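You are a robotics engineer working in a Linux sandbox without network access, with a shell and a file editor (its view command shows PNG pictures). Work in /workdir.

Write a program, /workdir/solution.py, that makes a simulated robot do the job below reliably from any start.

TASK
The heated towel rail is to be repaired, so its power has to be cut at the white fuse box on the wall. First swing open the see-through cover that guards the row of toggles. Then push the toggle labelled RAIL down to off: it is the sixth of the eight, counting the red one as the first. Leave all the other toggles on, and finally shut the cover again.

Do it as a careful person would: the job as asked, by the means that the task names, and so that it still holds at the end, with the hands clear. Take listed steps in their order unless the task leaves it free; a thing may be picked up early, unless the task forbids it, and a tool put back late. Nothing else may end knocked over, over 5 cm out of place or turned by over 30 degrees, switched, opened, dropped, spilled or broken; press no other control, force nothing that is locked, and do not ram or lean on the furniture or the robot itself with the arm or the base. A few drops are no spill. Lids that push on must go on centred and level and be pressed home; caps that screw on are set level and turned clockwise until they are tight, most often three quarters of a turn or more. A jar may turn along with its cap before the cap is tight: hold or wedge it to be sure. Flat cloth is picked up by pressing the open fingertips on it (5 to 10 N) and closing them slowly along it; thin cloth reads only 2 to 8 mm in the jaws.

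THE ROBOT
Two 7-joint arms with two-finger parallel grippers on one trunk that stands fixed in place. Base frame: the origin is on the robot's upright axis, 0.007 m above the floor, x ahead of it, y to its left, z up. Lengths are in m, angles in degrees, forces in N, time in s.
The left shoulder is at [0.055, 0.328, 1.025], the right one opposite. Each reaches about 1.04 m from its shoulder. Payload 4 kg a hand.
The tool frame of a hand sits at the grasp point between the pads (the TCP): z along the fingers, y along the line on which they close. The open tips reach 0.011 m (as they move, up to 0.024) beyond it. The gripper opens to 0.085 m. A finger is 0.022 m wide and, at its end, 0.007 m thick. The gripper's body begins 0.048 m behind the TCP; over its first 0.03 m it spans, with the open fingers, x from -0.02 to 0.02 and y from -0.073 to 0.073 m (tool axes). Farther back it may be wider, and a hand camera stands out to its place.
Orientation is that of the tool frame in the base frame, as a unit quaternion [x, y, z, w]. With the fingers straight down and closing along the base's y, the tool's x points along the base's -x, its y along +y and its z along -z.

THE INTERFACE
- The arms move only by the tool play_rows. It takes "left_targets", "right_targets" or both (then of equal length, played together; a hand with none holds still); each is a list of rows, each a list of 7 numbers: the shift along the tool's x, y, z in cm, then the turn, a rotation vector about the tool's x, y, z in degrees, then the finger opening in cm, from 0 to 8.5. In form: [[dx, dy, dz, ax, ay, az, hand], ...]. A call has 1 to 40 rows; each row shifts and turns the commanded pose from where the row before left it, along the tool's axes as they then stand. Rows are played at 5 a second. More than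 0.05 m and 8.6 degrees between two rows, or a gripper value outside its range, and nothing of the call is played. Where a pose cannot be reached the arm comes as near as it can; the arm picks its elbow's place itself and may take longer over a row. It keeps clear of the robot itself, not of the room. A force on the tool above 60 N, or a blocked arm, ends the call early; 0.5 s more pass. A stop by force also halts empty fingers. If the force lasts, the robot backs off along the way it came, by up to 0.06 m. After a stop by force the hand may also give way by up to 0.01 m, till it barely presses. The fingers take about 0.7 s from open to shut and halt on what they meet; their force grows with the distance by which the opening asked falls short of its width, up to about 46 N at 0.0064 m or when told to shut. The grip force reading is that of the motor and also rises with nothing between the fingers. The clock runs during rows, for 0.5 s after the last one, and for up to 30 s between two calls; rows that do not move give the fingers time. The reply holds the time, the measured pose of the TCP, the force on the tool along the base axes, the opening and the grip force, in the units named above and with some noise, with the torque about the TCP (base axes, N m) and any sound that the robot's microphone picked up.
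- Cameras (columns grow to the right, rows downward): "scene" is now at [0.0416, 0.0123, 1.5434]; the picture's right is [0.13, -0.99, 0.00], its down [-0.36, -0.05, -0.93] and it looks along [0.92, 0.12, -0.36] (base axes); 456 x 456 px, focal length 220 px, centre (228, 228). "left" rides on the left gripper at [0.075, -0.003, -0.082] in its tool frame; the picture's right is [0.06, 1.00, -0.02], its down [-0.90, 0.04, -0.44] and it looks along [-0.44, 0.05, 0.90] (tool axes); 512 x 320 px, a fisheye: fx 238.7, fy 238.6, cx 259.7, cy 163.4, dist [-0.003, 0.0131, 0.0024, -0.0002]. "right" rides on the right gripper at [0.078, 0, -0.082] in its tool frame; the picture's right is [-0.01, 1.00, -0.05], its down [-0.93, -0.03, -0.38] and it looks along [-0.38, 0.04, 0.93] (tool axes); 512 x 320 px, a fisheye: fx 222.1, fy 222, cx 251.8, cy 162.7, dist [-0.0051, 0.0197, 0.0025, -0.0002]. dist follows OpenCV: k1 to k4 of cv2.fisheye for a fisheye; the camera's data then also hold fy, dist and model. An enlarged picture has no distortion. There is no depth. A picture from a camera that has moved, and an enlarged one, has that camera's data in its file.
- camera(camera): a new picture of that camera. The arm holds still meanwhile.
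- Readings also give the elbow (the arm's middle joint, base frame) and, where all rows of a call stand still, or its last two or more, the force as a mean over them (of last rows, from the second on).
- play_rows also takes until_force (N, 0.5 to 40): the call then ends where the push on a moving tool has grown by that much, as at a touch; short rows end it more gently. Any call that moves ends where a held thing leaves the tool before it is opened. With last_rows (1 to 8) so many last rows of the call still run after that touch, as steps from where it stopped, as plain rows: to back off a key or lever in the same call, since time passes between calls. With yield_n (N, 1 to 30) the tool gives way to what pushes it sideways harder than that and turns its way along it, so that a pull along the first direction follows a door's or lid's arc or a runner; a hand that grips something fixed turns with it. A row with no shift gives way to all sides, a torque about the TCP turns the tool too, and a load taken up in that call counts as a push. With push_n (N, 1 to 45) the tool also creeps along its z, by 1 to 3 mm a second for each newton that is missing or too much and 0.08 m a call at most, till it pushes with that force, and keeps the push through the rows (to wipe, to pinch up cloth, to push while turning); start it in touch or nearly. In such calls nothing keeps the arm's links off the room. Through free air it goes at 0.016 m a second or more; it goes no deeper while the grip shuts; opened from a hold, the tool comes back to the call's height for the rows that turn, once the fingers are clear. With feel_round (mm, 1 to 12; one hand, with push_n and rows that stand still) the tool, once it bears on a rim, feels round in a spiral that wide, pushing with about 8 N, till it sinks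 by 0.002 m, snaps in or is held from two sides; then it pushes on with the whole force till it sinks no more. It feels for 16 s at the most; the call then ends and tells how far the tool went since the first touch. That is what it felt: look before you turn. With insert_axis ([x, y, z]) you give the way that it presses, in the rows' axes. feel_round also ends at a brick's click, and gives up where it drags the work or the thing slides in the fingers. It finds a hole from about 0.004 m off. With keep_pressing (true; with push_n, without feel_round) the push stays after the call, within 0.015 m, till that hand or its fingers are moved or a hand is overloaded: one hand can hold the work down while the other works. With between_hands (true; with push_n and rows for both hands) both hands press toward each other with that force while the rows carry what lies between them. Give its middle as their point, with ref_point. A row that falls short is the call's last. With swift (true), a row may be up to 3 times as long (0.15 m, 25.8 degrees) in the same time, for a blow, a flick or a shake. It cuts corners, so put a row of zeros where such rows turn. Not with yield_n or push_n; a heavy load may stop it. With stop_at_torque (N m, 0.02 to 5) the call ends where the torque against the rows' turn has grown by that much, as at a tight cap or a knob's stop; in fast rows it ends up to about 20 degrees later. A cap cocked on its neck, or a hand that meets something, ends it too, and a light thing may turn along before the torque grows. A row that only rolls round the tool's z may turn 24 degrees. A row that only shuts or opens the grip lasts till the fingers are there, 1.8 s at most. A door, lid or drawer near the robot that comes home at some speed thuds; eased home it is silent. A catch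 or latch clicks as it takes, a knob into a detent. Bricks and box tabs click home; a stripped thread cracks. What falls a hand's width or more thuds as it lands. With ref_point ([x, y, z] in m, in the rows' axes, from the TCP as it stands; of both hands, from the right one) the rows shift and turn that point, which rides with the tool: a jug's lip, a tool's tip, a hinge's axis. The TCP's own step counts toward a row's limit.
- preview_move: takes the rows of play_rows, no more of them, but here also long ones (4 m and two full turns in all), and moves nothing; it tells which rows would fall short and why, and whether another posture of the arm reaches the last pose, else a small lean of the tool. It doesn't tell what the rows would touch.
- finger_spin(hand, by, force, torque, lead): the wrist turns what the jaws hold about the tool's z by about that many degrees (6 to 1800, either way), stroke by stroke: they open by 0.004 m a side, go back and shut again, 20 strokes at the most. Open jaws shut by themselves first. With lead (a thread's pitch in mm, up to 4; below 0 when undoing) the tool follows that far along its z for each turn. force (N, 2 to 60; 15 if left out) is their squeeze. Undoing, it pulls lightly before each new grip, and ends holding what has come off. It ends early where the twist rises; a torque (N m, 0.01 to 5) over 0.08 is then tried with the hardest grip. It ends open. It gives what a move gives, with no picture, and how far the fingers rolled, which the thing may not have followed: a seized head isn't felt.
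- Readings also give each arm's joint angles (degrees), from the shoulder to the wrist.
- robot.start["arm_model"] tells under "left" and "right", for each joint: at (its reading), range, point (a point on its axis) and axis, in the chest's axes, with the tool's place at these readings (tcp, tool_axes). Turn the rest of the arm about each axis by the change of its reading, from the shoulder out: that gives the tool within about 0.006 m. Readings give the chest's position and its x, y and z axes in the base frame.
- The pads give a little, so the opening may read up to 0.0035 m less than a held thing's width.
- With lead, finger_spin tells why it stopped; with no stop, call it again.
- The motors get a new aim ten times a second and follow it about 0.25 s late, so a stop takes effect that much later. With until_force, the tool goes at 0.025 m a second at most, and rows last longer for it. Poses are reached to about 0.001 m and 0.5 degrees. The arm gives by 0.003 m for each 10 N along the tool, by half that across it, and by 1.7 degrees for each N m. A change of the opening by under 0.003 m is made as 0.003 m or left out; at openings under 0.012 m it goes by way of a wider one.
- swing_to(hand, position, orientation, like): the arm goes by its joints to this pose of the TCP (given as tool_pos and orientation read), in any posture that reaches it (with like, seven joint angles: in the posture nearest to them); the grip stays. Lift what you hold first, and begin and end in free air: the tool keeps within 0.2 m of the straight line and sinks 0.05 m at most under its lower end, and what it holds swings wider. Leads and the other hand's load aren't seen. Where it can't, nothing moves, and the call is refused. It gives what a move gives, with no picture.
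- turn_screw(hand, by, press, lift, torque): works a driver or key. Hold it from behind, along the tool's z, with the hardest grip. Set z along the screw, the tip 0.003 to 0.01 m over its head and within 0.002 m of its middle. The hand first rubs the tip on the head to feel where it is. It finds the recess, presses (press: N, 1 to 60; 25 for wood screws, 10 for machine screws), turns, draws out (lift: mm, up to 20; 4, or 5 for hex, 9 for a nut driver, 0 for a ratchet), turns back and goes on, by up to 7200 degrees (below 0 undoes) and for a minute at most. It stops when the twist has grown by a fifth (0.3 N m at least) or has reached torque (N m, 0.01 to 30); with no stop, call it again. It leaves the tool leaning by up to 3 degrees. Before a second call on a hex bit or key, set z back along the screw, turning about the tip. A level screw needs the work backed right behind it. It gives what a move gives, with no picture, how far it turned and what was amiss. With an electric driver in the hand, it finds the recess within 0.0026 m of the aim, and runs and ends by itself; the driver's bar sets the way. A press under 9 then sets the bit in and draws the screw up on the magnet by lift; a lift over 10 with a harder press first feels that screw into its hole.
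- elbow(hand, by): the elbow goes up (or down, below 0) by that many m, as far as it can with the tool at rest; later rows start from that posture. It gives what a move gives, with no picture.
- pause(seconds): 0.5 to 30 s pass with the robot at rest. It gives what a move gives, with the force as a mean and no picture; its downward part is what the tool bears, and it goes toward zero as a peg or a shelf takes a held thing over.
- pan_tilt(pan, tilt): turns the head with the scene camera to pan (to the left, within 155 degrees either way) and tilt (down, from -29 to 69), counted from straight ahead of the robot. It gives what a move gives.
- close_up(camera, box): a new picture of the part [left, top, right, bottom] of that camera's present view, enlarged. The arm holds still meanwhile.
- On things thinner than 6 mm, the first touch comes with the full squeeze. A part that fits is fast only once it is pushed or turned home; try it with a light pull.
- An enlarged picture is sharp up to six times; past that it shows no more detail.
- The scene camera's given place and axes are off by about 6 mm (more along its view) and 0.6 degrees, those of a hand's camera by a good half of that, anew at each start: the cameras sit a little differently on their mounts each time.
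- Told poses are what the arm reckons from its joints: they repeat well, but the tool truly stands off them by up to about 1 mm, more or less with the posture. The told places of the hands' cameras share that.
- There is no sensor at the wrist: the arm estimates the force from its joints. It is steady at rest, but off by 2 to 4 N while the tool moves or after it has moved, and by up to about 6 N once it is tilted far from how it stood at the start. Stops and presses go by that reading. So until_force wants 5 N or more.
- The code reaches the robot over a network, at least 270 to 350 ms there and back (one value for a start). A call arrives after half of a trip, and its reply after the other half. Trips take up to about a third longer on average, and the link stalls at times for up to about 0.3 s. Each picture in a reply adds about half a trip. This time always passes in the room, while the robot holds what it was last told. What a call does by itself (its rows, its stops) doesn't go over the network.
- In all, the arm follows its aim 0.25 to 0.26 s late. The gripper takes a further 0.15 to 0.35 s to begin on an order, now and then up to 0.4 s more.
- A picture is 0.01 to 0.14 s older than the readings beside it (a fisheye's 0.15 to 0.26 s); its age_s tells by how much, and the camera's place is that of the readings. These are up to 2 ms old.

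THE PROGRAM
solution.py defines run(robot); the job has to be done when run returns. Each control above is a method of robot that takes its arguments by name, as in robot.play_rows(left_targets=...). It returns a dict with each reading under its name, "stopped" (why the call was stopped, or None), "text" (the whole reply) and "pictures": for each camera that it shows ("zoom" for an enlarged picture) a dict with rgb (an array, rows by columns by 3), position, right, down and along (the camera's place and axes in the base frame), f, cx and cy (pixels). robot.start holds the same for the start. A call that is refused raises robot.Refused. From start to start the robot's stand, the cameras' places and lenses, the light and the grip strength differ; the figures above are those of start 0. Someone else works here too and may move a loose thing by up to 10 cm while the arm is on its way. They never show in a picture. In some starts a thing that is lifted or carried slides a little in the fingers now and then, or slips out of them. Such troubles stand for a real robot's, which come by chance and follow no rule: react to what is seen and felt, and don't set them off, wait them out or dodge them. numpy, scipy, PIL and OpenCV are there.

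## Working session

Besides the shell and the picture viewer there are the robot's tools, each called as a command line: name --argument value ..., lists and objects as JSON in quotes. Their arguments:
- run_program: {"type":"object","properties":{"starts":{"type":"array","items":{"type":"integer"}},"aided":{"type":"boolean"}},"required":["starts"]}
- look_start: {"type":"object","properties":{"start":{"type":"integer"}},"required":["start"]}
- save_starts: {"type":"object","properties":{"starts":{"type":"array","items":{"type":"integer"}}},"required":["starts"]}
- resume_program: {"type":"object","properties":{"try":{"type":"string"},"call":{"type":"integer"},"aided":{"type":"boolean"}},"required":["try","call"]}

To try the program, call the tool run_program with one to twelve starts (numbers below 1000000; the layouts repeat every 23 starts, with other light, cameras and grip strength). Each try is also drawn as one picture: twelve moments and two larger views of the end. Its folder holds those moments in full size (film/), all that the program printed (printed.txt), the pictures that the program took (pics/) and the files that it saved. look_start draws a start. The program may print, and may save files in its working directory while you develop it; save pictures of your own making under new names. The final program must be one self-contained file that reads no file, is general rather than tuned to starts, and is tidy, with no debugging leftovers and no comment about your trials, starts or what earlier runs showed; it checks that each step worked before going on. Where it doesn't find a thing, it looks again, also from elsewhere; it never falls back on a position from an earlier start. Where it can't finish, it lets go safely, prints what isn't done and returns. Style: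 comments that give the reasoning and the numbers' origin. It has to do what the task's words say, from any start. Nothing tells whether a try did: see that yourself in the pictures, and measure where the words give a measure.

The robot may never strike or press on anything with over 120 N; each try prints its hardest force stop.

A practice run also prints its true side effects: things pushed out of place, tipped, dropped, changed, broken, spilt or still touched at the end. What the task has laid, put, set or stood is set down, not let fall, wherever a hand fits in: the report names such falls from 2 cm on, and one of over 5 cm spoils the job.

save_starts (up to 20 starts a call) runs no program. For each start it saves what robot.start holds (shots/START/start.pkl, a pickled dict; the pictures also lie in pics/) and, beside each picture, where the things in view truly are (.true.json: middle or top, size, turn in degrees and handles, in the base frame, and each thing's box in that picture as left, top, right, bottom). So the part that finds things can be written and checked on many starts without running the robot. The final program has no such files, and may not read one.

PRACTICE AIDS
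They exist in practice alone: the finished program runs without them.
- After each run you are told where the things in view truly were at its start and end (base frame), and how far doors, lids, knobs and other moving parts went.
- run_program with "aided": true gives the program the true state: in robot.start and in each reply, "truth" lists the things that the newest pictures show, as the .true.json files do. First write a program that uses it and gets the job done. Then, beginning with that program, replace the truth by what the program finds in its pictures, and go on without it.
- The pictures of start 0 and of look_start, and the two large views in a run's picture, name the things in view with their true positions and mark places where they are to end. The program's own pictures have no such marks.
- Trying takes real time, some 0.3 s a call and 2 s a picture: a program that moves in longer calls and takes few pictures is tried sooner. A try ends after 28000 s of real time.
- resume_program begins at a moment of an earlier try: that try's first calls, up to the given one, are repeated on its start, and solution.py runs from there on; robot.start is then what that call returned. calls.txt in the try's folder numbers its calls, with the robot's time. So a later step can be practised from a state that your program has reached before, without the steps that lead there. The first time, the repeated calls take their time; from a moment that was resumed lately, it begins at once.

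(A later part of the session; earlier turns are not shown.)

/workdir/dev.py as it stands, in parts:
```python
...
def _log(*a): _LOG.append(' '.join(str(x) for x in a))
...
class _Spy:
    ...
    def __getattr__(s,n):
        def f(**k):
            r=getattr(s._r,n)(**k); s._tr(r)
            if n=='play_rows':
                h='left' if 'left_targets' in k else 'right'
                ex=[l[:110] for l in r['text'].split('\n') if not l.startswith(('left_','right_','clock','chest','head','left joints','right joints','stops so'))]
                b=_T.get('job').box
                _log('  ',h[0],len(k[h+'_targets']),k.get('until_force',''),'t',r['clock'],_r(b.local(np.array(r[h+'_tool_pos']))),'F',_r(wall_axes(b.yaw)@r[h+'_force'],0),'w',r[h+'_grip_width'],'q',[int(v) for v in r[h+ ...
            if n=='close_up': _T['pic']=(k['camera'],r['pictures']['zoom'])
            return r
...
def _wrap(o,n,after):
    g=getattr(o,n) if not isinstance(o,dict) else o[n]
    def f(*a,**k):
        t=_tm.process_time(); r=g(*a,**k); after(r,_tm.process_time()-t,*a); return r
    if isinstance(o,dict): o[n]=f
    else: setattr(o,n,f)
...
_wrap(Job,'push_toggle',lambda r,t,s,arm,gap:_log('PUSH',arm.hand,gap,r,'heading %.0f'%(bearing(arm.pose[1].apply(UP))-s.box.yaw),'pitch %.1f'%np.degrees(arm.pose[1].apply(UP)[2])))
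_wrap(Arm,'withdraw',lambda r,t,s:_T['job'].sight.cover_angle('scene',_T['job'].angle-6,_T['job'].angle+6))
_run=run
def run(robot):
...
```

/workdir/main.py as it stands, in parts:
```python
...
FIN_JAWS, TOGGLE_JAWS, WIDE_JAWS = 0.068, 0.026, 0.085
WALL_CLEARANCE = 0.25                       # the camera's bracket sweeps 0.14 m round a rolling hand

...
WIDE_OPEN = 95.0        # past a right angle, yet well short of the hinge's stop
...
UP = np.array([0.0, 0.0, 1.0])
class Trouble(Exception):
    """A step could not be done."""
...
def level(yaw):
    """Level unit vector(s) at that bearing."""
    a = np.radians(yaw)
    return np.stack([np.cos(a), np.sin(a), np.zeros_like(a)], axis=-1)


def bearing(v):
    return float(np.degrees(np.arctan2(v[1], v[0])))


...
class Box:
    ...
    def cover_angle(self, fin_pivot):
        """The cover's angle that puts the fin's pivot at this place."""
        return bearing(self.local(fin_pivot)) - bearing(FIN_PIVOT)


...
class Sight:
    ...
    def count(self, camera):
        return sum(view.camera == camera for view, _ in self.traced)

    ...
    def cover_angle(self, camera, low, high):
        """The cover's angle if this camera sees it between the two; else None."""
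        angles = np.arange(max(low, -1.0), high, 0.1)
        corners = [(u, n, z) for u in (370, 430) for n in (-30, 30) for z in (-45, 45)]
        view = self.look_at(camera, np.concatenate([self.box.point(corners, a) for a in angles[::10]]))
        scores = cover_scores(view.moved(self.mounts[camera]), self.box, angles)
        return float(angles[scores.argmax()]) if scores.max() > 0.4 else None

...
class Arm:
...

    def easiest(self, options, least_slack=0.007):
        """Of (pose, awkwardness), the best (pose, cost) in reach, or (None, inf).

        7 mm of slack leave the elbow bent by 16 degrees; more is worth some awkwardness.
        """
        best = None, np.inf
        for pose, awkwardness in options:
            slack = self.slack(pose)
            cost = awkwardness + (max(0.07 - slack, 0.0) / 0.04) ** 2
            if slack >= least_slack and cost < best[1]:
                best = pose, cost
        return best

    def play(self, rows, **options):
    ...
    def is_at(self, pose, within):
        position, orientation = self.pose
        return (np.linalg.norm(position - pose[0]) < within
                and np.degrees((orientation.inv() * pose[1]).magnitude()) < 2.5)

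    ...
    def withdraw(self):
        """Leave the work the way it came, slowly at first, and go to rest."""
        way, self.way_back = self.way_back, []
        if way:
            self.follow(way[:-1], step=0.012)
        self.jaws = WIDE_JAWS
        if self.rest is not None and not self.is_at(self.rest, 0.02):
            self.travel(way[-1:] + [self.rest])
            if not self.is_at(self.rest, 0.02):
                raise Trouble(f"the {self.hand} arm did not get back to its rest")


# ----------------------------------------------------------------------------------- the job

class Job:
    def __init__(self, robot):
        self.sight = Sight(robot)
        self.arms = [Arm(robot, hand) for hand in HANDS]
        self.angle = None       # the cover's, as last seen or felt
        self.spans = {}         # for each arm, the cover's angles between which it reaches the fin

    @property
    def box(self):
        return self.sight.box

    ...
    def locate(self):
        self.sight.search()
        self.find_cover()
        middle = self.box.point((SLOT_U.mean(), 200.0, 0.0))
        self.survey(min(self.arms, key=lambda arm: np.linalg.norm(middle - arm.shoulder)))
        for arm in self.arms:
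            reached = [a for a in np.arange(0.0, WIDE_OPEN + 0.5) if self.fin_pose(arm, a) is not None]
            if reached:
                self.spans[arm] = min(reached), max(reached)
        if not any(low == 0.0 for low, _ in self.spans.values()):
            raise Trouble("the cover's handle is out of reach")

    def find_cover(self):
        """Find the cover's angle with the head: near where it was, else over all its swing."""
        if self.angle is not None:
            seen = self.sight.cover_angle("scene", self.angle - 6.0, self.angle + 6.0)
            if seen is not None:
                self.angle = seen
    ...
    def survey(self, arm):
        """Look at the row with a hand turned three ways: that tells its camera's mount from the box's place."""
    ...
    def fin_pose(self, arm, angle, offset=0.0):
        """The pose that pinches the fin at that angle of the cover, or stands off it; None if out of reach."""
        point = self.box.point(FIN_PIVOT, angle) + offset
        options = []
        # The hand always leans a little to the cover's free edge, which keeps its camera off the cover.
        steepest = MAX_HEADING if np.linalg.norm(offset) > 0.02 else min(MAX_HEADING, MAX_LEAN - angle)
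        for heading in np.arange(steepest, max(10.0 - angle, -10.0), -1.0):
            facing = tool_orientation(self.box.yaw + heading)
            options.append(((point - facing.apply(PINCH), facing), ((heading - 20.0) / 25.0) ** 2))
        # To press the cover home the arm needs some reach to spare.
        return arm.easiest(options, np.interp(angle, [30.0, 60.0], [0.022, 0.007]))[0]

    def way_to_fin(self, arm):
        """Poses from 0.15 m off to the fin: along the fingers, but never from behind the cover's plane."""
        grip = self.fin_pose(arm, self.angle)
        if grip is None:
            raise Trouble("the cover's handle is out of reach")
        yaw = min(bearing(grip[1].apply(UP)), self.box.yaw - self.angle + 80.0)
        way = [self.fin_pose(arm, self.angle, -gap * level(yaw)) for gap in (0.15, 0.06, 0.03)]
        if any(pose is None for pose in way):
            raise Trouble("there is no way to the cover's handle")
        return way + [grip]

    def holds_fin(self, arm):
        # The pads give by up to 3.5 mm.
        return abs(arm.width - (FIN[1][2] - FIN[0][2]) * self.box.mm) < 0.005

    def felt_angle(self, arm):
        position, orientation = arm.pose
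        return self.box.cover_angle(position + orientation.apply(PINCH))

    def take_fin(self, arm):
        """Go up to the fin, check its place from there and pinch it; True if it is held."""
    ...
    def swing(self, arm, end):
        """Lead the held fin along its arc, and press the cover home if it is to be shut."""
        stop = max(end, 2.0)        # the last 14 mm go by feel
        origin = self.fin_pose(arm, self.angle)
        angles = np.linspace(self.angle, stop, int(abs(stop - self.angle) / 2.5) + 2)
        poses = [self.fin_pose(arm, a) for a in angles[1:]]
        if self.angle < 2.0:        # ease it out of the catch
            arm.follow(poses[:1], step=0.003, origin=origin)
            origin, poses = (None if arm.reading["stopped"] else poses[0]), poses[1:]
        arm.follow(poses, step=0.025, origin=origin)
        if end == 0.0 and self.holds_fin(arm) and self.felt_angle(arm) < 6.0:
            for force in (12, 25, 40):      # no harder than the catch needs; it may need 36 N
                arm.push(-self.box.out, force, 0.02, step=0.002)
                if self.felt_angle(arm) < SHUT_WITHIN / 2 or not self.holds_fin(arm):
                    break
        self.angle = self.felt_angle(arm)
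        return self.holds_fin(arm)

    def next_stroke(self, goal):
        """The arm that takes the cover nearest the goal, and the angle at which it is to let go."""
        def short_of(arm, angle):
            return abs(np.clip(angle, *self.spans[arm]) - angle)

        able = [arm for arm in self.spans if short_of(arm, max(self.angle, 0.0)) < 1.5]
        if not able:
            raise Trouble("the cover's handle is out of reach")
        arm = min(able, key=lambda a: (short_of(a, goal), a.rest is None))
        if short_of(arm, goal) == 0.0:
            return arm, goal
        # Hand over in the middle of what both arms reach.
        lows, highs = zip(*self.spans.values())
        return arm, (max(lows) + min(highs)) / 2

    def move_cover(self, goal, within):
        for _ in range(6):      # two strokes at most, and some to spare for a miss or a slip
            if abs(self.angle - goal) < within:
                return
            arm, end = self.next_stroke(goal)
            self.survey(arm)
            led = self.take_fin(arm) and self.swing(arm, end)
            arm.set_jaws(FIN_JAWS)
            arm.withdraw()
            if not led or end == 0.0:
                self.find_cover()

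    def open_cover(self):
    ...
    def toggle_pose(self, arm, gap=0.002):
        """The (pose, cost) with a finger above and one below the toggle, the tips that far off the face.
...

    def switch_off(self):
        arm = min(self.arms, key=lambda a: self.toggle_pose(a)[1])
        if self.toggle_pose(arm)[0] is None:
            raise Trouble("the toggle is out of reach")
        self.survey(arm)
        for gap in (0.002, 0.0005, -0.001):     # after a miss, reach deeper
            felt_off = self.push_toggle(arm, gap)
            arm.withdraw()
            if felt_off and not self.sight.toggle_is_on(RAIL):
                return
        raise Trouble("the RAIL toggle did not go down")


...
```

```bash
cd /workdir && cut -c1-230 runs/008_start11/log.txt | head -70
```

```text
MEASURE scene True 0.2s n 96 scale 0.900 mount [-0.0, -0.0, -0.01, -0.27, -0.04, -0.39] err fin [19.6, 117.6, 9.8] hinge [81.9, 121.3, 9.8]
COVER scene 0.2s -0.4 true 0.0 score 0.77 next 0.53
   r 1  t 4.3 [660.0, 278.0, -447.8] F [-0.0, 0.0, -1.0] w 0.0853 q [113, -38, 59, 94, 33, 104, 129] el [996, 278, -193] 0.0 0.0148
   r 7  t 6.5 [659.5, 278.1, -448.0] F [1.0, 0.0, 1.0] w 0.0853 q [87, -14, 68, 94, 14, 91, 70] el [955, 459, -110] 0.0 0.0148
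   r 1  t 7.5 [660.3, 277.2, -448.3] F [-0.0, 0.0, -0.0] w 0.0853 q [87, -15, 68, 94, 14, 91, 70] el [959, 456, -111] 0.0 0.0148
   r 18  t 12.0 [294.3, 224.7, -2.2] F [-3.0, -5.0, -5.0] w 0.0853 q [70, 1, 28, 73, 71, 40, 24] el [856, 531, -96] 0.0 0.0148
MEASURE right True 0.2s n 96 scale 1.051 mount [0.41, -1.04, -1.09, -0.02, -0.01, -0.1] err fin [-3.4, 6.0, -1.9] hinge [1.2, 6.4, -1.9]
   r 8  t 15.8 [424.6, 189.3, 36.5] F [-6.0, -6.0, -4.0] w 0.0853 q [97, -25, 66, 81, 37, 7, 33] el [938, 443, -108] 0.0 0.0148
MEASURE right True 0.2s n 93 scale 1.060 mount [0.62, 0.6, 1.34, -0.17, 0.13, -0.12] err fin [-0.5, -0.4, -0.6] hinge [0.6, -0.3, -0.6]
   r 9  t 19.7 [223.2, 187.8, -88.9] F [-5.0, -8.0, -6.0] w 0.0853 q [60, 83, 126, 72, -45, 2, 11] el [428, 620, -430] 0.0 0.0148
MEASURE right True 0.2s n 72 scale 1.056 mount [-0.44, 1.22, 1.96, -0.1, 0.12, -0.17] err fin [-0.8, 0.5, -1.6] hinge [1.9, 1.2, -1.6]
   r 12  t 24.2 [370.4, 190.1, -55.5] F [-4.0, -5.0, -4.0] w 0.0853 q [74, 26, 112, 82, 83, -54, 15] el [650, 633, -113] 0.0 0.0148
MEASURE right True 0.2s n 72 scale 1.056 mount [-0.39, 0.44, 2.06, -0.07, 0.14, -0.18] err fin [-1.5, 0.7, -1.0] hinge [1.4, 1.6, -1.0]
   r 16  t 29.3 [644.1, 359.0, -369.9] F [1.0, 1.0, 2.0] w 0.0853 q [69, 38, 125, 94, 148, -107, -37] el [580, 636, -159] 0.0 0.0148
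COVER scene 0.1s -0.3 true 0.0 score 0.79 next 0.50
SPANS 2.4s {'left': [23.0, 95.0], 'right': [0.0, 69.0]}
   r 21  t 36.2 [424.4, 77.5, -0.0] F [-4.0, -4.0, -4.0] w 0.0684 q [53, 47, 127, 62, 95, -49, -70] el [524, 565, -206] 0.0 0.0148
COVER right 0.0s -0.2 true 0.0 score 0.72 next 0.68
   r 13 10 t 40.7 [406.5, 23.9, -0.2] F [-3.0, -5.0, -4.0] w 0.0684 q [42, 48, 121, 52, 94, -47, -76] el [527, 511, -209] 0.0 0.0148
   r 1  t 43.0 [406.6, 24.3, 0.3] F [-5.0, -6.0, 4.0] w 0.0421 q [42, 48, 121, 52, 94, -47, -76] el [527, 511, -209] 0.0 0.0148
TAKE right True
   r 7  t 45.5 [405.6, 40.9, 0.3] F [-4.0, -8.0, 4.0] w 0.0421 q [45, 48, 123, 55, 95, -47, -76] el [523, 528, -211] 2.3 0.0148
   r 18  t 49.9 [279.6, 314.8, 0.0] F [5.0, -2.0, -1.0] w 0.0421 q [72, 58, 147, 47, 113, -66, -105] el [498, 677, -261] 45.6 0.0148
SWING right 46.0 True felt 45.2 true 45.6
   r 1  t 51.6 [272.6, 315.3, -1.8] F [-4.0, -4.0, -4.0] w 0.068 q [73, 58, 145, 50, 111, -63, -102] el [500, 684, -261] 46.5 0.0148
   r 30  t 58.5 [426.2, 76.8, 0.5] F [-4.0, -4.0, -4.0] w 0.068 q [53, 47, 127, 63, 94, -48, -69] el [524, 568, -205] -0.0 0.0148 heard: click
   r 21  t 63.4 [644.2, 357.7, -370.4] F [-0.0, -1.0, 1.0] w 0.085 q [71, 35, 123, 94, 149, -105, -40] el [595, 641, -149] -0.0 0.0148
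COVER scene 0.1s 43.0 true -0.0 score 0.46 next 0.42
   l 19  t 69.7 [144.5, 732.1, -371.1] F [-2.0, -0.0, -0.0] w 0.0853 q [37, -1, 38, 92, 0, 88, -89] el [326, 968, -71] -0.0 0.0148
   l 1  t 70.7 [146.0, 732.4, -371.2] F [-1.0, -0.0, 0.0] w 0.0853 q [37, -1, 37, 92, 0, 88, -89] el [326, 969, -71] -0.0 0.0148
   l 18  t 75.1 [225.1, 428.0, 17.7] F [-0.0, 2.0, 1.0] w 0.0853 q [37, -2, 0, 74, 52, 28, -139] el [327, 983, -71] -0.0 0.0148
MEASURE left True 0.2s n 96 scale 1.056 mount [1.16, -0.11, 1.3, -0.08, 0.11, 0.17] err fin [-1.4, 0.7, -1.0] hinge [1.2, 1.6, -1.0]
   l 10  t 78.5 [356.4, 429.3, -32.1] F [-0.0, 1.0, 2.0] w 0.0853 q [53, 9, -20, 84, 106, 71, -162] el [343, 902, -75] -0.0 0.0148 left hand out of reach, approached as far as the arm can: row 6 (row 6: the arm would meet the othe
   l 5  t 79.5 [357.2, 429.7, -32.9] F [0.0, 1.0, 3.0] w 0.0853 q [54, 9, -20, 84, 106, 72, -162] el [344, 901, -75] -0.0 0.0148 left hand out of reach, approached as far as the arm can: row 1 (row 1: the arm would meet the other 
MEASURE left True 0.2s n 72 scale 1.056 mount [0.87, -0.64, 1.37, -0.13, 0.13, 0.16] err fin [-1.3, 0.7, -1.0] hinge [1.2, 1.7, -1.0]
   l 9  t 84.8 [119.6, 428.0, 20.3] F [-2.0, 2.0, 0.0] w 0.0853 q [107, -20, 80, 81, 117, -10, -158] el [205, 999, -93] -0.0 0.0148
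MEASURE left True 0.3s n 96 scale 1.057 mount [0.92, -0.42, 1.19, -0.15, 0.1, 0.17] err fin [-1.1, 0.8, -1.0] hinge [1.4, 1.7, -1.0]
   l 11  t 92.8 [353.2, 429.6, -52.2] F [-0.0, 1.0, 2.0] w 0.0853 q [125, 34, 108, 74, 12, 38, -170] el [563, 937, -145] -0.0 0.0148 left hand out of reach, approached as far as the arm can: row 11 (row 11: the arm would meet the 
   l 1  t 93.8 [358.6, 429.4, -53.9] F [-0.0, 2.0, 1.0] w 0.0853 q [125, 34, 106, 73, 14, 40, -173] el [561, 936, -144] -0.0 0.0148 left hand out of reach, approached as far as the arm can: row 1 (row 1: the arm would meet the rob
MEASURE left True 0.3s n 72 scale 1.056 mount [0.35, 0.25, 1.74, -0.18, 0.19, 0.19] err fin [-0.8, 1.0, -1.3] hinge [2.1, 1.5, -1.3]
   l 18  t 99.5 [146.9, 733.1, -371.4] F [-1.0, -1.0, 1.0] w 0.0853 q [135, 2, 142, 92, -1, 88, -83] el [351, 948, -71] -0.0 0.0148
COVER scene 0.1s 51.1 true -0.0 score 0.45 next 0.43
   l 22  t 105.8 [293.1, 362.6, -0.3] F [0.0, 1.0, 1.0] w 0.0684 q [109, 25, 103, 71, -33, 23, -83] el [495, 893, -111] -0.0 0.0148
COVER left 0.1s 45.1 true -0.0 score 0.28 next 0.24
   l 13 10 t 110.2 [274.9, 309.9, -0.5] F [1.0, 1.0, -0.0] w 0.0684 q [91, 27, 88, 62, -37, 23, -82] el [474, 840, -116] -0.0 0.0148
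   l 1 10 t 111.2 [275.8, 310.9, 0.9] F [2.0, 1.0, 0.0] w 0.0684 q [91, 27, 89, 62, -37, 24, -84] el [478, 839, -118] -0.0 0.0148
   l 1  t 113.0 [275.8, 310.7, 0.7] F [2.0, 1.0, 0.0] w 0.0 q [91, 27, 89, 62, -37, 24, -84] el [478, 839, -118] -0.0 0.0148
TAKE left False
   l 1  t 115.0 [275.7, 310.8, 0.6] F [2.0, 1.0, 0.0] w 0.068 q [91, 27, 89, 62, -37, 24, -84] el [478, 839, -118] -0.0 0.0148
   l 6  t 117.2 [294.6, 363.7, -0.1] F [-1.0, 1.0, 2.0] w 0.068 q [110, 25, 104, 71, -32, 22, -84] el [496, 895, -112] -0.0 0.0148
   l 22  t 123.2 [144.3, 732.5, -370.0] F [-1.0, -1.0, 1.0] w 0.0853 q [137, 1, 144, 92, 0, 89, -83] el [348, 948, -71] -0.0 0.0148
COVER scene 0.1s 43.0 true -0.0 score 0.44 next 0.42
COVER scene 0.1s 43.0 true -0.0 score 0.44 next 0.43
   l 23  t 130.8 [305.7, 353.4, 1.0] F [-0.0, 1.0, 0.0] w 0.068 q [107, 26, 101, 69, -31, 23, -87] el [499, 886, -115] -0.0 0.0148
COVER left 0.1s 43.6 true -0.0 score 0.26 next 0.23
   l 14 10 t 135.6 [286.8, 299.2, -0.6] F [-1.0, 2.0, 2.0] w 0.068 q [89, 29, 87, 60, -35, 24, -87] el [481, 829, -123] -0.0 0.0148
   l 1  t 137.6 [286.9, 299.4, -0.8] F [-1.0, 2.0, 1.0] w 0.0 q [89, 29, 87, 60, -35, 24, -87] el [481, 829, -123] -0.0 0.0148
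TAKE left False
   l 1  t 139.4 [286.9, 299.4, -0.8] F [-1.0, 2.0, 1.0] w 0.0677 q [89, 29, 87, 60, -35, 24, -87] el [481, 829, -123] -0.0 0.0148
   l 6  t 141.4 [305.1, 353.6, 0.5] F [1.0, -0.0, 2.0] w 0.0677 q [107, 26, 101, 69, -30, 23, -87] el [497, 886, -114] -0.0 0.0148
   l 22  t 146.6 [145.7, 731.1, -373.0] F [-1.0, -0.0, 0.0] w 0.0853 q [135, 2, 142, 93, -1, 88, -83] el [351, 948, -71] -0.0 0.0148
COVER scene 0.1s 39.0 true -0.0 score 0.48 next 0.42
COVER scene 0.1s 39.1 true -0.0 score 0.48 next 0.44
   l 23  t 154.2 [327.3, 331.3, -1.6] F [-0.0, 2.0, 2.0] w 0.0684 q [102, 30, 98, 64, -32, 26, -90] el [510, 861, -127] -0.0 0.0148
COVER left 0.1s 36.2 true -0.0 score 0.40 next 0.27
   l 13 10 t 159.6 [304.2, 280.4, -0.3] F [-1.0, 3.0, 2.0] w 0.0684 q [86, 32, 87, 54, -37, 28, -90] el [487, 806, -137] -0.0 0.0148
   l 1 10 t 160.6 [305.9, 279.1, -0.2] F [-2.0, 3.0, 2.0] w 0.0684 q [86, 32, 87, 54, -37, 28, -90] el [488, 804, -138] -0.0 0.0148
   l 1  t 162.7 [305.9, 279.3, -0.3] F [-1.0, 1.0, 2.0] w 0.0 q [86, 32, 87, 54, -37, 27, -90] el [489, 805, -137] -0.0 0.0148
TAKE left False
   l 1  t 164.5 [305.9, 279.3, -0.3] F [-1.0, 1.0, 2.0] w 0.0684 q [86, 32, 87, 54, -37, 27, -90] el [489, 805, -137] -0.0 0.0148
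```

```bash
cd /workdir && python3 - <<'E'
import re
s=open('main.py').read()
def rep(a,b):
    global s
    assert s.count(a)==1,(s.count(a),a)
    s=s.replace(a,b)
rep('''            if not self.is_at(self.rest, 0.02):
                raise Trouble(f"the {self.hand} arm did not get back to its rest")
''','''            if not self.is_at(self.rest, 0.02):
                raise Trouble(f"the {self.hand} arm did not get back to its rest")
            # The elbow wanders in the moves; at its highest it is out of the other arm's way.
            self.reading = self.robot.elbow(hand=self.hand, by=0.2)
''')
rep('''            raise Trouble("the cover's handle is out of reach")

    def find_cover''','''            raise Trouble("the cover's handle is out of reach")
        # Each hand that will be needed looks now, while the cover leaves it room.
        self.survey(self.toggle_arm())
        for angle, goal in ((0.0, WIDE_OPEN), (WIDE_OPEN, 0.0)):
            self.survey(min(self.spans, key=lambda a: (self.short_of(a, angle), self.short_of(a, goal))))

    def find_cover''')
rep('''    def way_to_fin(self, arm):
        """Poses from 0.15 m off to the fin: along the fingers, but never from behind the cover's plane."""
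        grip = self.fin_pose(arm, self.angle)
        if grip is None:
            raise Trouble("the cover's handle is out of reach")
        yaw = min(bearing(grip[1].apply(UP)), self.box.yaw - self.angle + 80.0)
        way = [self.fin_pose(arm, self.angle, -gap * level(yaw)) for gap in (0.15, 0.06, 0.03)]
        if any(pose is None for pose in way):
            raise Trouble("there is no way to the cover's handle")
        return way + [grip]
''','''    def reaches_fin(self, arm, angle):
        # To press the cover home the arm needs some reach to spare.
        return arm.slack(self.fin_pose(arm, angle)) >= fin_slack(angle)

    def way_to_fin(self, arm):
        """Poses from 0.15 m off to the fin: along the fingers, but never from behind the cover's plane."""
        _, facing = self.fin_pose(arm, self.angle)
        yaw = min(bearing(facing.apply(UP)), self.box.yaw - self.angle + 80.0)
        return [self.fin_pose(arm, self.angle, -gap * level(yaw)) for gap in (0.15, 0.06, 0.03, 0.0)]
''')
rep('''or stands off it; None if out of reach."""''','''or stands off it."""''')
rep('''        # To press the cover home the arm needs some reach to spare.
        return arm.easiest(options, np.interp(angle, [30.0, 60.0], [0.022, 0.007]))[0]
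''','''        return arm.easiest(options, fin_slack(angle))[0]
''')
rep('''        # To press the cover home the arm needs some reach to spare.
        return arm.slack''','''        return arm.slack''')
rep('''class Job:
''','''def fin_slack(angle):
    """The reach to be kept in hand at the fin: more where the cover has to be pressed home."""
    return np.interp(angle, [30.0, 60.0], [0.022, LEAST_SLACK])


class Job:
''')
rep('''if self.fin_pose(arm, a) is not None]''','''if self.reaches_fin(arm, a)]''')
rep('''    def easiest(self, options, least_slack=0.007):
        """Of (pose, awkwardness), the best (pose, cost) in reach, or (None, inf).

        7 mm of slack leave the elbow bent by 16 degrees; more is worth some awkwardness.
        """
        best = None, np.inf
        for pose, awkwardness in options:
            slack = self.slack(pose)
            cost = awkwardness + (max(0.07 - slack, 0.0) / 0.04) ** 2
            if slack >= least_slack and cost < best[1]:
                best = pose, cost
        return best
''','''    def easiest(self, options, least_slack=LEAST_SLACK):
        """Of (pose, awkwardness), the best (pose, cost) in reach, else the one nearest to it."""
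        def cost(pose, awkwardness):
            slack = self.slack(pose)
            if slack < least_slack:
                return 1000.0 - slack
            return awkwardness + (max(0.07 - slack, 0.0) / 0.04) ** 2   # a bent elbow is worth a slant

        return min(((pose, cost(pose, awkwardness)) for pose, awkwardness in options), key=lambda o: o[1])
''')
rep('''WALL_CLEARANCE = 0.25 ''','''LEAST_SLACK = 0.007                         # of the arm's full stretch: the elbow stays bent by 16 degrees
WALL_CLEARANCE = 0.25 ''')
rep('''        self.angle = self.felt_angle(arm)
        return self.holds_fin(arm)
''','''        self.angle = self.felt_angle(arm)
        arm.way_back = self.way_to_fin(arm)[2::-1]
        return self.holds_fin(arm)

    def short_of(self, arm, angle):
        return abs(np.clip(angle, *self.spans[arm]) - angle)
''')
rep('''        def short_of(arm, angle):
            return abs(np.clip(angle, *self.spans[arm]) - angle)

        able = [arm for arm in self.spans if short_of(arm''','''        able = [arm for arm in self.spans if self.short_of(arm''')
rep('''(short_of(a, goal), a.rest is None))
        if short_of(arm, goal)''','''(self.short_of(a, goal), a.rest is None))
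        if self.short_of(arm, goal)''')
rep('''            if not led or end == 0.0:
                self.find_cover()
''','''            self.find_cover()
''')
rep('''            led = self.take_fin(arm) and self.swing(arm, end)
''','''            if self.take_fin(arm):
                self.swing(arm, end)
''')
rep('''    def switch_off(self):
        arm = min(self.arms, key=lambda a: self.toggle_pose(a)[1])
        if self.toggle_pose(arm)[0] is None:
            raise Trouble("the toggle is out of reach")
        self.survey(arm)
''','''    def toggle_arm(self):
        arm = min(self.arms, key=lambda a: self.toggle_pose(a)[1])
        if arm.slack(self.toggle_pose(arm)[0]) < LEAST_SLACK:
            raise Trouble("the toggle is out of reach")
        return arm

    def switch_off(self):
        arm = self.toggle_arm()
        self.survey(arm)
''')
rep("if scores.max() > 0.4 else None","if scores.max() > 0.55 else None")
open('main.py','w').write(s)
d=open('dev.py').read()
d=d.replace("""_wrap(Arm,'withdraw',lambda r,t,s:_T['job'].sight.cover_angle('scene',_T['job'].angle-6,_T['job'].angle+6))\n""","")
d=d.replace("""            if n=='close_up':""","""            if n=='elbow': _log('   elbow',k['hand'],[int(v) for v in r[k['hand']+'_joint angles']],r[k['hand']+'_elbow'],r['clock'])
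            if n=='close_up':""")
open('dev.py','w').write(d)
E
cat main.py dev.py > solution.py; python3 -c "import solution"; python3 - <<'E'
import pickle
d=pickle.load(open('/workdir/shots/0/start.pkl','rb'))
print(d['arm_model']['left']['range'])
E
```

```text
[[-175.0, 175.0], [-126.0, 126.0], [-175.0, 175.0], [2.0, 145.0], [-175.0, 175.0], [-117.0, 117.0], [-175.0, 175.0]]
```

run_program --starts '[0,11,16]' --aided true

```text
start 0: the program ran to its end; ended at 129 s after 58 calls; force stops 0; side effects: none; picture: runs/009_start0/film.png
truly, at the start (base frame, m): fuse box cover middle [0.865, 0.08, 1.375], turned to 14.5 degrees (shut 0.0, open 110.0); key safe door middle [0.636, -0.271, 1.278], turned to 0.0 degrees (shut 0.0, open 110.0); key safe right wheel middle [0.59, -0.319, 1.402], turned to 0.0 degrees (shut 0.0, open 324.0); key safe middle wheel middle [0.633, -0.267, 1.402], turned to 0.0 degrees (shut 0.0, open 324.0); key safe left wheel middle [0.676, -0.215, 1.402], turned to 0.0 degrees (shut 0.0, open 324.0)
truly, at the end (base frame, m): fuse box cover middle [0.902, 0.042, 1.375], turned to -0.0 degrees (shut 0.0, open 110.0); towel rail breaker middle [0.87, -0.016, 1.351], slid to -0.0 (shut 0.0, open 0.013); key safe door middle [0.636, -0.271, 1.278], turned to 0.0 degrees (shut 0.0, open 110.0); key safe right wheel middle [0.59, -0.319, 1.402], turned to 0.0 degrees (shut 0.0, open 324.0); key safe middle wheel middle [0.633, -0.267, 1.402], turned to 0.0 degrees (shut 0.0, open 324.0); key safe left wheel middle [0.676, -0.215, 1.402], turned to 0.0 degrees (shut 0.0, open 324.0)
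truly, parts that move: fuse box cover turns from 0 (shut) to 110 (open) degrees: 14.5 at the start, -0 to 94 on the way, -0 at the end; key safe door turns from 0 (shut) to 110 (open) degrees: 0 at the start, 0 to 0 on the way, 0 at the end; key safe right wheel turns from 0 (shut) to 324 (open) degrees: 0 at the start, 0 to 0 on the way, 0 at the end; key safe middle wheel turns from 0 (shut) to 324 (open) degrees: 0 at the start, 0 to 0 on the way, 0 at the end; key safe left wheel turns from 0 (shut) to 324 (open) degrees: 0 at the start, 0 to 0 on the way, 0 at the end; towel rail breaker slides from 0 (shut) to 13 (open) mm: 13.5 at the start, -0 to 13.5 on the way, -0 at the end; laundry breaker slides from 0 (shut) to 13 (open) mm: 13.5 at the start, 13.5 to 13.5 on the way, 13.5 at the end; bench sockets breaker slides from 0 (shut) to 13 (open) mm: 13.5 at the start, 13.5 to 13.5 on the way, 13.5 at the end
Done: RAIL is off and the cover is shut.

start 11: the program ran to its end; ended at 138 s after 74 calls; force stops 0; side effects: none; picture: runs/009_start11/film.png
truly, at the start (base frame, m): fuse box cover middle [0.936, -0.205, 1.522], turned to 0.0 degrees (shut 0.0, open 110.0); shoe dryer timer middle [0.59, -0.383, 0.829], turned to 0.0 degrees (shut 0.0, open 180.0); wind-up torch switch middle [0.676, -0.451, 0.87], slid to 0.0 (shut 0.0, open 0.015)
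truly, at the end (base frame, m): fuse box cover middle [0.907, 0.13, 1.522], turned to 94.4 degrees (shut 0.0, open 110.0); shoe dryer timer middle [0.59, -0.383, 0.829], turned to 0.0 degrees (shut 0.0, open 180.0); wind-up torch switch middle [0.676, -0.451, 0.87], slid to 0.0 (shut 0.0, open 0.015)
truly, parts that move: fuse box cover turns from 0 (shut) to 110 (open) degrees: 0 at the start, 0 to 94.4 on the way, 94.4 at the end; shoe dryer timer turns from 0 (shut) to 180 (open) degrees: 0 at the start, 0 to 0 on the way, 0 at the end; wind-up torch switch slides from 0 (shut) to 15 (open) mm: 0 at the start, 0 to 0 on the way, 0 at the end; towel rail breaker slides from 0 (shut) to 15 (open) mm: 14.8 at the start, 14.8 to 14.8 on the way, 14.8 at the end; store sockets breaker slides from 0 (shut) to 15 (open) mm: 14.8 at the start, 14.8 to 14.8 on the way, 14.8 at the end; boiler breaker slides from 0 (shut) to 15 (open) mm: 14.8 at the start, 14.8 to 14.8 on the way, 14.8 at the end; laundry breaker slides from 0 (shut) to 15 (open) mm: 14.8 at the start, 14.8 to 14.8 on the way, 14.8 at the end; bench sockets breaker slides from 0 (shut) to 15 (open) mm: 14.8 at the start, 14.8 to 14.8 on the way, 14.8 at the end
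Stopped: the cover's handle was not seen. Not done: open the cover, switch RAIL off, shut the cover.

start 16: the program ran to its end; ended at 139 s after 61 calls; force stops 0; side effects: none; picture: runs/009_start16/film.png
truly, at the start (base frame, m): fuse box cover middle [0.601, 0.711, 1.542], turned to 0.0 degrees (shut 0.0, open 110.0); shoe dryer timer middle [0.472, 0.339, 0.841], turned to 0.0 degrees (shut 0.0, open 180.0); wind-up torch switch middle [0.583, 0.35, 0.883], slid to 0.0 (shut 0.0, open 0.015); wind-up torch middle [0.632, 0.354, 0.854], turned -85.0 degrees; torch crank middle [0.68, 0.359, 0.894], turned to -0.0 degrees (shut 0.0, open 360.0); key safe door middle [0.636, 0.256, 1.434], turned to 0.0 degrees (shut 0.0, open 110.0)
truly, at the end (base frame, m): fuse box cover middle [0.601, 0.711, 1.542], turned to -0.0 degrees (shut 0.0, open 110.0); towel rail breaker middle [0.621, 0.641, 1.515], slid to -0.0 (shut 0.0, open 0.015); shoe dryer timer middle [0.472, 0.339, 0.841], turned to 0.0 degrees (shut 0.0, open 180.0); wind-up torch switch middle [0.583, 0.35, 0.883], slid to 0.0 (shut 0.0, open 0.015); wind-up torch middle [0.632, 0.354, 0.854], turned -85.0 degrees
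truly, parts that move: fuse box cover turns from 0 (shut) to 110 (open) degrees: 0 at the start, 0 to 89.7 on the way, -0 at the end; shoe dryer timer turns from 0 (shut) to 180 (open) degrees: 0 at the start, 0 to 0 on the way, 0 at the end; wind-up torch switch slides from 0 (shut) to 15 (open) mm: 0 at the start, 0 to 0 on the way, 0 at the end; torch crank turns from 0 (shut) to 360 (open) degrees: -0 at the start, -0 to -0 on the way, -0 at the end; key safe door turns from 0 (shut) to 110 (open) degrees: 0 at the start, 0 to 0 on the way, 0 at the end; towel rail breaker slides from 0 (shut) to 15 (open) mm: 14.9 at the start, -0 to 14.9 on the way, -0 at the end; store sockets breaker slides from 0 (shut) to 15 (open) mm: 14.9 at the start, 14.9 to 14.9 on the way, 14.9 at the end; boiler breaker slides from 0 (shut) to 15 (open) mm: 14.9 at the start, 14.9 to 14.9 on the way, 14.9 at the end
Done: RAIL is off and the cover is shut.
```

```bash
cd /workdir && cut -c1-200 runs/009_start0/log.txt; echo; grep -v '^   [lr] ' runs/009_start11/log.txt | cut -c1-200;  echo; grep -v '^   [lr] ' runs/009_start16/log.txt | cut -c1-200
```

```text
MEASURE scene True 0.2s n 87 scale 0.900 mount [-0.0, -0.0, 0.01, -0.03, 0.04, -0.09] err fin [19.1, 35.3, 12.0] hinge [47.3, 35.1, 12.0]
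COVER scene 0.2s 14.3 true 14.5 score 0.78 next 0.49
   l 6  t 5.9 [305.1, 618.5, -285.3] F [1.0, -0.0, -0.0] w 0.0853 q [-110, -4, -100, 89, -4, 89, -80] el [566, 851, 63] 14.5 0.0135
   l 1  t 7.0 [303.8, 618.1, -285.3] F [-2.0, 1.0, -0.0] w 0.0853 q [-111, -5, -100, 89, -4, 89, -80] el [567, 847, 62] 14.5 0.0135
   l 15  t 10.8 [224.3, 259.3, 44.6] F [1.0, -1.0, -2.0] w 0.0853 q [-117, -8, -113, 74, -44, 34, -52] el [574, 822, 60] 14.5 0.0135
MEASURE left True 0.2s n 96 scale 0.946 mount [-0.39, -0.06, -0.23, -0.1, -0.11, 0.07] err fin [-4.3, 4.5, 6.4] hinge [4.6, 6.4, 6.4]
   l 7  t 14.5 [339.7, 252.5, 77.1] F [1.0, -0.0, -1.0] w 0.0853 q [-84, -30, -78, 75, -17, 23, -58] el [740, 754, 5] 14.5 0.0135
MEASURE left True 0.1s n 96 scale 0.954 mount [-3.15, -1.98, 2.1, -0.14, -0.18, 0.06] err fin [-3.6, -0.6, 1.8] hinge [1.9, 1.3, 1.8]
   l 7  t 21.2 [142.8, 249.6, -2.1] F [2.0, 0.0, 0.0] w 0.0853 q [-152, -42, -95, 80, -136, 86, 26] el [495, 573, -47] 14.5 0.0135
MEASURE left True 0.2s n 96 scale 0.956 mount [-3.05, -2.31, 1.41, -0.18, -0.19, 0.07] err fin [-3.2, -0.7, 1.6] hinge [1.6, 1.2, 1.6]
   l 12  t 26.4 [333.7, 250.6, -12.2] F [-0.0, -1.0, -2.0] w 0.0853 q [-93, -44, -62, 83, -73, 44, -100] el [776, 662, -60] 14.5 0.0135
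MEASURE left True 0.2s n 72 scale 0.957 mount [-4.02, -2.42, 0.77, -0.23, -0.1, 0.09] err fin [-2.9, -0.3, 1.2] hinge [1.3, 0.9, 1.2]
   l 15  t 31.7 [330.2, 618.1, -257.5] F [0.0, -1.0, -1.0] w 0.0853 q [-108, -18, -79, 89, -18, 93, -61] el [629, 750, 47] 14.5 0.0135
   elbow left [-106, -9, -89, 89, -10, 90, -73] [0.0721, 0.2509, 1.438] 33.2
SPANS 2.3s {'left': [0.0, 95.0], 'right': [0.0, 60.0]}
   l 18  t 40.4 [410.3, 187.0, -0.2] F [0.0, -0.0, -2.0] w 0.0684 q [-5, 12, -51, 93, -59, -29, -23] el [472, 809, 62] 14.5 0.0135
COVER left 0.1s 13.4 true 14.5 score 0.69 next 0.61
   l 13 10 t 45.0 [389.7, 127.0, -1.1] F [0.0, 1.0, -2.0] w 0.0684 q [0, 21, -48, 83, -60, -31, -15] el [438, 750, 43] 14.5 0.0135
   l 1 10 t 46.8 [389.9, 127.5, -0.3] F [2.0, 0.0, -2.0] w 0.0684 q [0, 21, -48, 83, -60, -31, -15] el [438, 750, 43] 14.5 0.0135
   l 1  t 49.7 [390.9, 127.1, -1.1] F [1.0, -0.0, -1.0] w 0.0385 q [0, 21, -48, 84, -59, -30, -16] el [438, 750, 43] 14.1 0.0135
TAKE left True
   l 33  t 57.4 [-38.6, 425.1, -1.9] F [10.0, 16.0, -1.0] w 0.0385 q [-64, 62, -104, 57, 14, 41, -40] el [170, 974, -156] 93.0 0.0135
SWING left 95.0 True felt 92.8 true 93.0
   l 1  t 59.7 [-51.8, 414.6, 1.4] F [2.0, 0.0, -2.0] w 0.0684 q [-66, 57, -99, 62, 15, 30, -45] el [191, 979, -126] 94.0 0.0135
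   l 6  t 62.0 [-47.4, 478.8, -0.3] F [2.0, 0.0, -2.0] w 0.0684 q [-78, 53, -99, 74, 13, 22, -49] el [239, 1040, -99] 94.0 0.0135
   l 19  t 66.7 [330.2, 616.0, -256.6] F [0.0, -1.0, 1.0] w 0.0853 q [-108, -7, -95, 89, -7, 89, -76] el [586, 822, 67] 94.0 0.0135
   elbow left [-108, -7, -95, 89, -7, 90, -76] [0.0672, 0.2711, 1.4419] 67.9
COVER scene 0.1s 94.3 true 94.0 score 0.62 next 0.52
   l 22  t 75.1 [288.9, 42.7, -12.5] F [1.0, -1.0, -1.0] w 0.0259 q [7, 31, -21, 65, 7, -4, -86] el [418, 680, 11] 94.0 0.0135
   l 7 10 t 77.4 [281.9, 7.9, -11.2] F [1.0, 1.0, -2.0] w 0.0259 q [10, 36, -19, 56, 6, 0, -85] el [414, 646, -9] 94.0 0.0135
   l 1 10 t 78.5 [283.0, 7.6, -10.9] F [2.0, -1.0, -1.0] w 0.0259 q [9, 36, -21, 56, 7, 0, -85] el [409, 647, -10] 94.0 0.0135
   l 17 18 t 82.6 [283.8, 6.8, -35.5] F [1.0, -2.0, 3.0] w 0.0259 q [9, 36, -21, 60, 6, -5, -83] el [408, 645, -12] 94.0 -0.0 stopped in row 17 (left hand): the force on the tool changed by as much as
PUSH left 0.002 True heading 12 pitch 0.8
   l 4  t 84.5 [291.3, 44.2, -32.7] F [1.0, -1.0, -2.0] w 0.0259 q [6, 31, -23, 68, 5, -6, -84] el [415, 682, 10] 94.0 -0.0
   l 21  t 89.9 [330.0, 617.9, -258.0] F [2.0, 2.0, -1.0] w 0.0853 q [-74, 8, -82, 89, 8, 89, -97] el [496, 901, 68] 94.0 -0.0
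   elbow left [-74, 8, -82, 89, 8, 89, -97] [0.064, 0.3851, 1.4419] 91.1
TOGGLE 5 -1.15
   l 19  t 97.0 [-61.9, 478.4, -0.1] F [0.0, 0.0, -2.0] w 0.0684 q [-76, 55, -101, 71, 20, 24, -54] el [224, 1035, -114] 94.0 -0.0
COVER left 0.1s 94.5 true 94.0 score 0.55 next 0.43
   l 13 10 t 101.7 [-46.5, 415.5, 0.5] F [1.0, 1.0, -2.0] w 0.068 q [-66, 59, -102, 64, 22, 30, -51] el [187, 983, -134] 93.7 -0.0
   l 1 10 t 102.8 [-47.7, 415.8, 0.3] F [1.0, 0.0, -2.0] w 0.068 q [-66, 58, -102, 64, 22, 29, -52] el [188, 983, -132] 93.7 -0.0
   l 1  t 105.3 [-48.5, 416.0, -1.4] F [1.0, 2.0, -1.0] w 0.0385 q [-66, 58, -102, 64, 22, 29, -52] el [188, 983, -132] 93.8 -0.0
TAKE left True
   l 37  t 114.0 [396.9, 41.6, -1.2] F [-5.0, -1.0, -1.0] w 0.0385 q [14, 31, -40, 66, -67, -32, -3] el [439, 663, 8] 2.0 -0.0
   l 20 12 t 115.9 [397.6, 28.1, -1.4] F [0.0, -9.0, -3.0] w 0.0385 q [16, 33, -40, 63, -68, -33, -1] el [440, 649, 0] 0.1 -0.0 heard: click stopped in row 5 (left hand): the force on the tool changed
SWING left 0.0 True felt 0.1 true 0.1
   l 1  t 118.4 [397.6, 28.0, -1.2] F [0.0, -1.0, -1.0] w 0.0684 q [16, 33, -40, 63, -68, -32, -1] el [440, 649, 0] -0.0 -0.0
   l 6  t 120.5 [427.9, 91.6, 0.1] F [0.0, -0.0, -4.0] w 0.0684 q [12, 24, -41, 77, -63, -34, -12] el [455, 710, 34] -0.0 -0.0
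   l 20  t 126.2 [330.1, 618.0, -254.8] F [1.0, 1.0, -2.0] w 0.0853 q [71, -4, 68, 92, -175, -89, 86] el [519, 884, 71] -0.0 -0.0
   elbow left [71, -4, 68, 92, -175, -89, 86] [0.0599, 0.3589, 1.4451] 127.3
COVER scene 0.1s -0.1 true -0.0 score 0.83 next 0.53

MEASURE scene True 0.2s n 96 scale 0.900 mount [0.0, -0.0, -0.01, -0.26, -0.04, -0.39] err fin [19.6, 117.6, 9.8] hinge [81.9, 121.3, 9.8]
COVER scene 0.2s -0.4 true 0.0 score 0.77 next 0.53
MEASURE right True 0.2s n 96 scale 1.052 mount [0.42, -1.07, -1.12, -0.02, -0.01, -0.1] err fin [-3.4, 5.6, -1.9] hinge [1.1, 6.1, -1.9]
MEASURE right True 0.2s n 93 scale 1.060 mount [0.52, 0.66, 1.38, -0.17, 0.15, -0.13] err fin [-0.5, -0.3, -0.6] hinge [0.9, -0.1, -0.6]
MEASURE right True 0.2s n 72 scale 1.055 mount [-0.39, 1.26, 2.53, -0.08, 0.14, -0.18] err fin [-1.1, 0.3, -1.5] hinge [2.0, 1.1, -1.5]
MEASURE right True 0.2s n 72 scale 1.055 mount [-0.4, 0.46, 2.37, -0.06, 0.14, -0.19] err fin [-1.8, 0.5, -1.0] hinge [1.4, 1.6, -1.0]
   elbow right [114, 7, 125, 94, 173, -89, -78] [0.0491, -0.2671, 1.441] 32.1
MEASURE left True 0.2s n 72 scale 1.056 mount [1.22, 0.18, 2.43, -0.28, 0.14, 0.26] err fin [-1.6, 0.6, -1.0] hinge [1.1, 1.6, -1.0]
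MEASURE left True 0.2s n 67 scale 1.057 mount [0.55, -0.34, 2.11, -0.24, 0.2, 0.27] err fin [-1.8, 0.2, -1.1] hinge [0.4, 1.4, -1.1]
MEASURE left True 0.3s n 68 scale 1.057 mount [0.16, -0.4, 1.89, -0.27, 0.24, 0.27] err fin [-1.7, 0.3, -1.2] hinge [0.5, 1.4, -1.2]
MEASURE left True 0.3s n 72 scale 1.060 mount [-0.03, -0.24, 1.31, -0.3, 0.25, 0.26] err fin [-1.3, 0.2, -1.4] hinge [0.1, 1.2, -1.4]
   elbow left [-66, 3, -67, 89, 3, 89, -91] [0.0589, 0.3501, 1.4449] 70.5
SPANS 3.3s {'left': [23.0, 95.0], 'right': [0.0, 69.0]}
COVER right 0.1s 1.3 true 0.0 score 0.68 next 0.61
TAKE right True
SWING right 46.0 True felt 44.6 true 45.0
   elbow right [110, 9, 123, 94, 172, -90, -76] [0.0489, -0.2569, 1.439] 101.5
COVER scene 0.1s 46.0 true 45.9 score 0.68 next 0.53
COVER left 0.1s 45.7 true 45.9 score 0.71 next 0.45
TAKE left True
SWING left 95.0 True felt 93.6 true 94.0
   elbow left [-131, -1, -125, 90, 0, 88, -84] [0.0589, 0.308, 1.445] 131.8
COVER scene 0.1s 92.3 true 94.4 score 0.52 next 0.49
COVER scene 0.2s -0.4 true 94.4 score 0.26 next 0.24
COVER scene 0.2s 25.1 true 94.4 score 0.41 next 0.39
COVER scene 0.3s 51.0 true 94.4 score 0.39 next 0.34
COVER scene 0.4s 92.3 true 94.4 score 0.53 next 0.49

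MEASURE scene True 0.2s n 94 scale 0.900 mount [0.0, 0.0, -0.03, 0.02, -0.0, 0.08] err fin [49.1, 87.2, 4.3] hinge [114.2, 88.9, 4.3]
COVER scene 0.2s -0.1 true 0.0 score 0.72 next 0.56
MEASURE left True 0.2s n 96 scale 1.041 mount [0.92, 0.38, 1.1, -0.06, 0.04, -0.08] err fin [-1.9, 12.6, -5.0] hinge [9.6, 14.5, -5.0]
MEASURE left True 0.1s n 96 scale 1.060 mount [1.2, 0.56, 2.57, -0.19, 0.25, -0.04] err fin [1.1, 4.8, -3.6] hinge [5.6, 6.1, -3.6]
MEASURE left True 0.2s n 96 scale 1.070 mount [4.93, -2.71, 5.76, -0.14, 0.2, -0.06] err fin [-1.2, -1.8, -1.3] hinge [-0.5, 0.2, -1.3]
MEASURE left True 0.2s n 72 scale 1.070 mount [4.5, -3.39, 5.69, -0.13, 0.32, -0.06] err fin [-1.7, -1.7, -0.8] hinge [-1.1, -0.3, -0.8]
   elbow left [-57, -17, -38, 100, -10, 92, -70] [-0.0142, 0.2271, 1.4258] 34.7
SPANS 2.2s {'left': [0.0, 90.0]}
COVER left 0.1s 0.4 true 0.0 score 0.73 next 0.63
TAKE left True
SWING left 90.0 True felt 89.4 true 89.7
   elbow left [-41, -14, -29, 101, -6, 91, -77] [-0.0241, 0.2649, 1.4321] 71.3
COVER scene 0.1s 91.1 true 89.6 score 0.55 next 0.49
PUSH left 0.002 True heading 12 pitch 2.9
   elbow left [-42, -14, -30, 100, -7, 91, -76] [-0.023, 0.2619, 1.432] 96.4
TOGGLE 5 -1.11
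COVER left 0.1s 89.9 true 89.6 score 0.70 next 0.50
TAKE left True
SWING left 0.0 True felt -0.1 true -0.0
   elbow left [-43, -14, -30, 100, -7, 91, -76] [-0.022, 0.2601, 1.432] 137.3
COVER scene 0.1s -0.1 true -0.0 score 0.71 next 0.57
```

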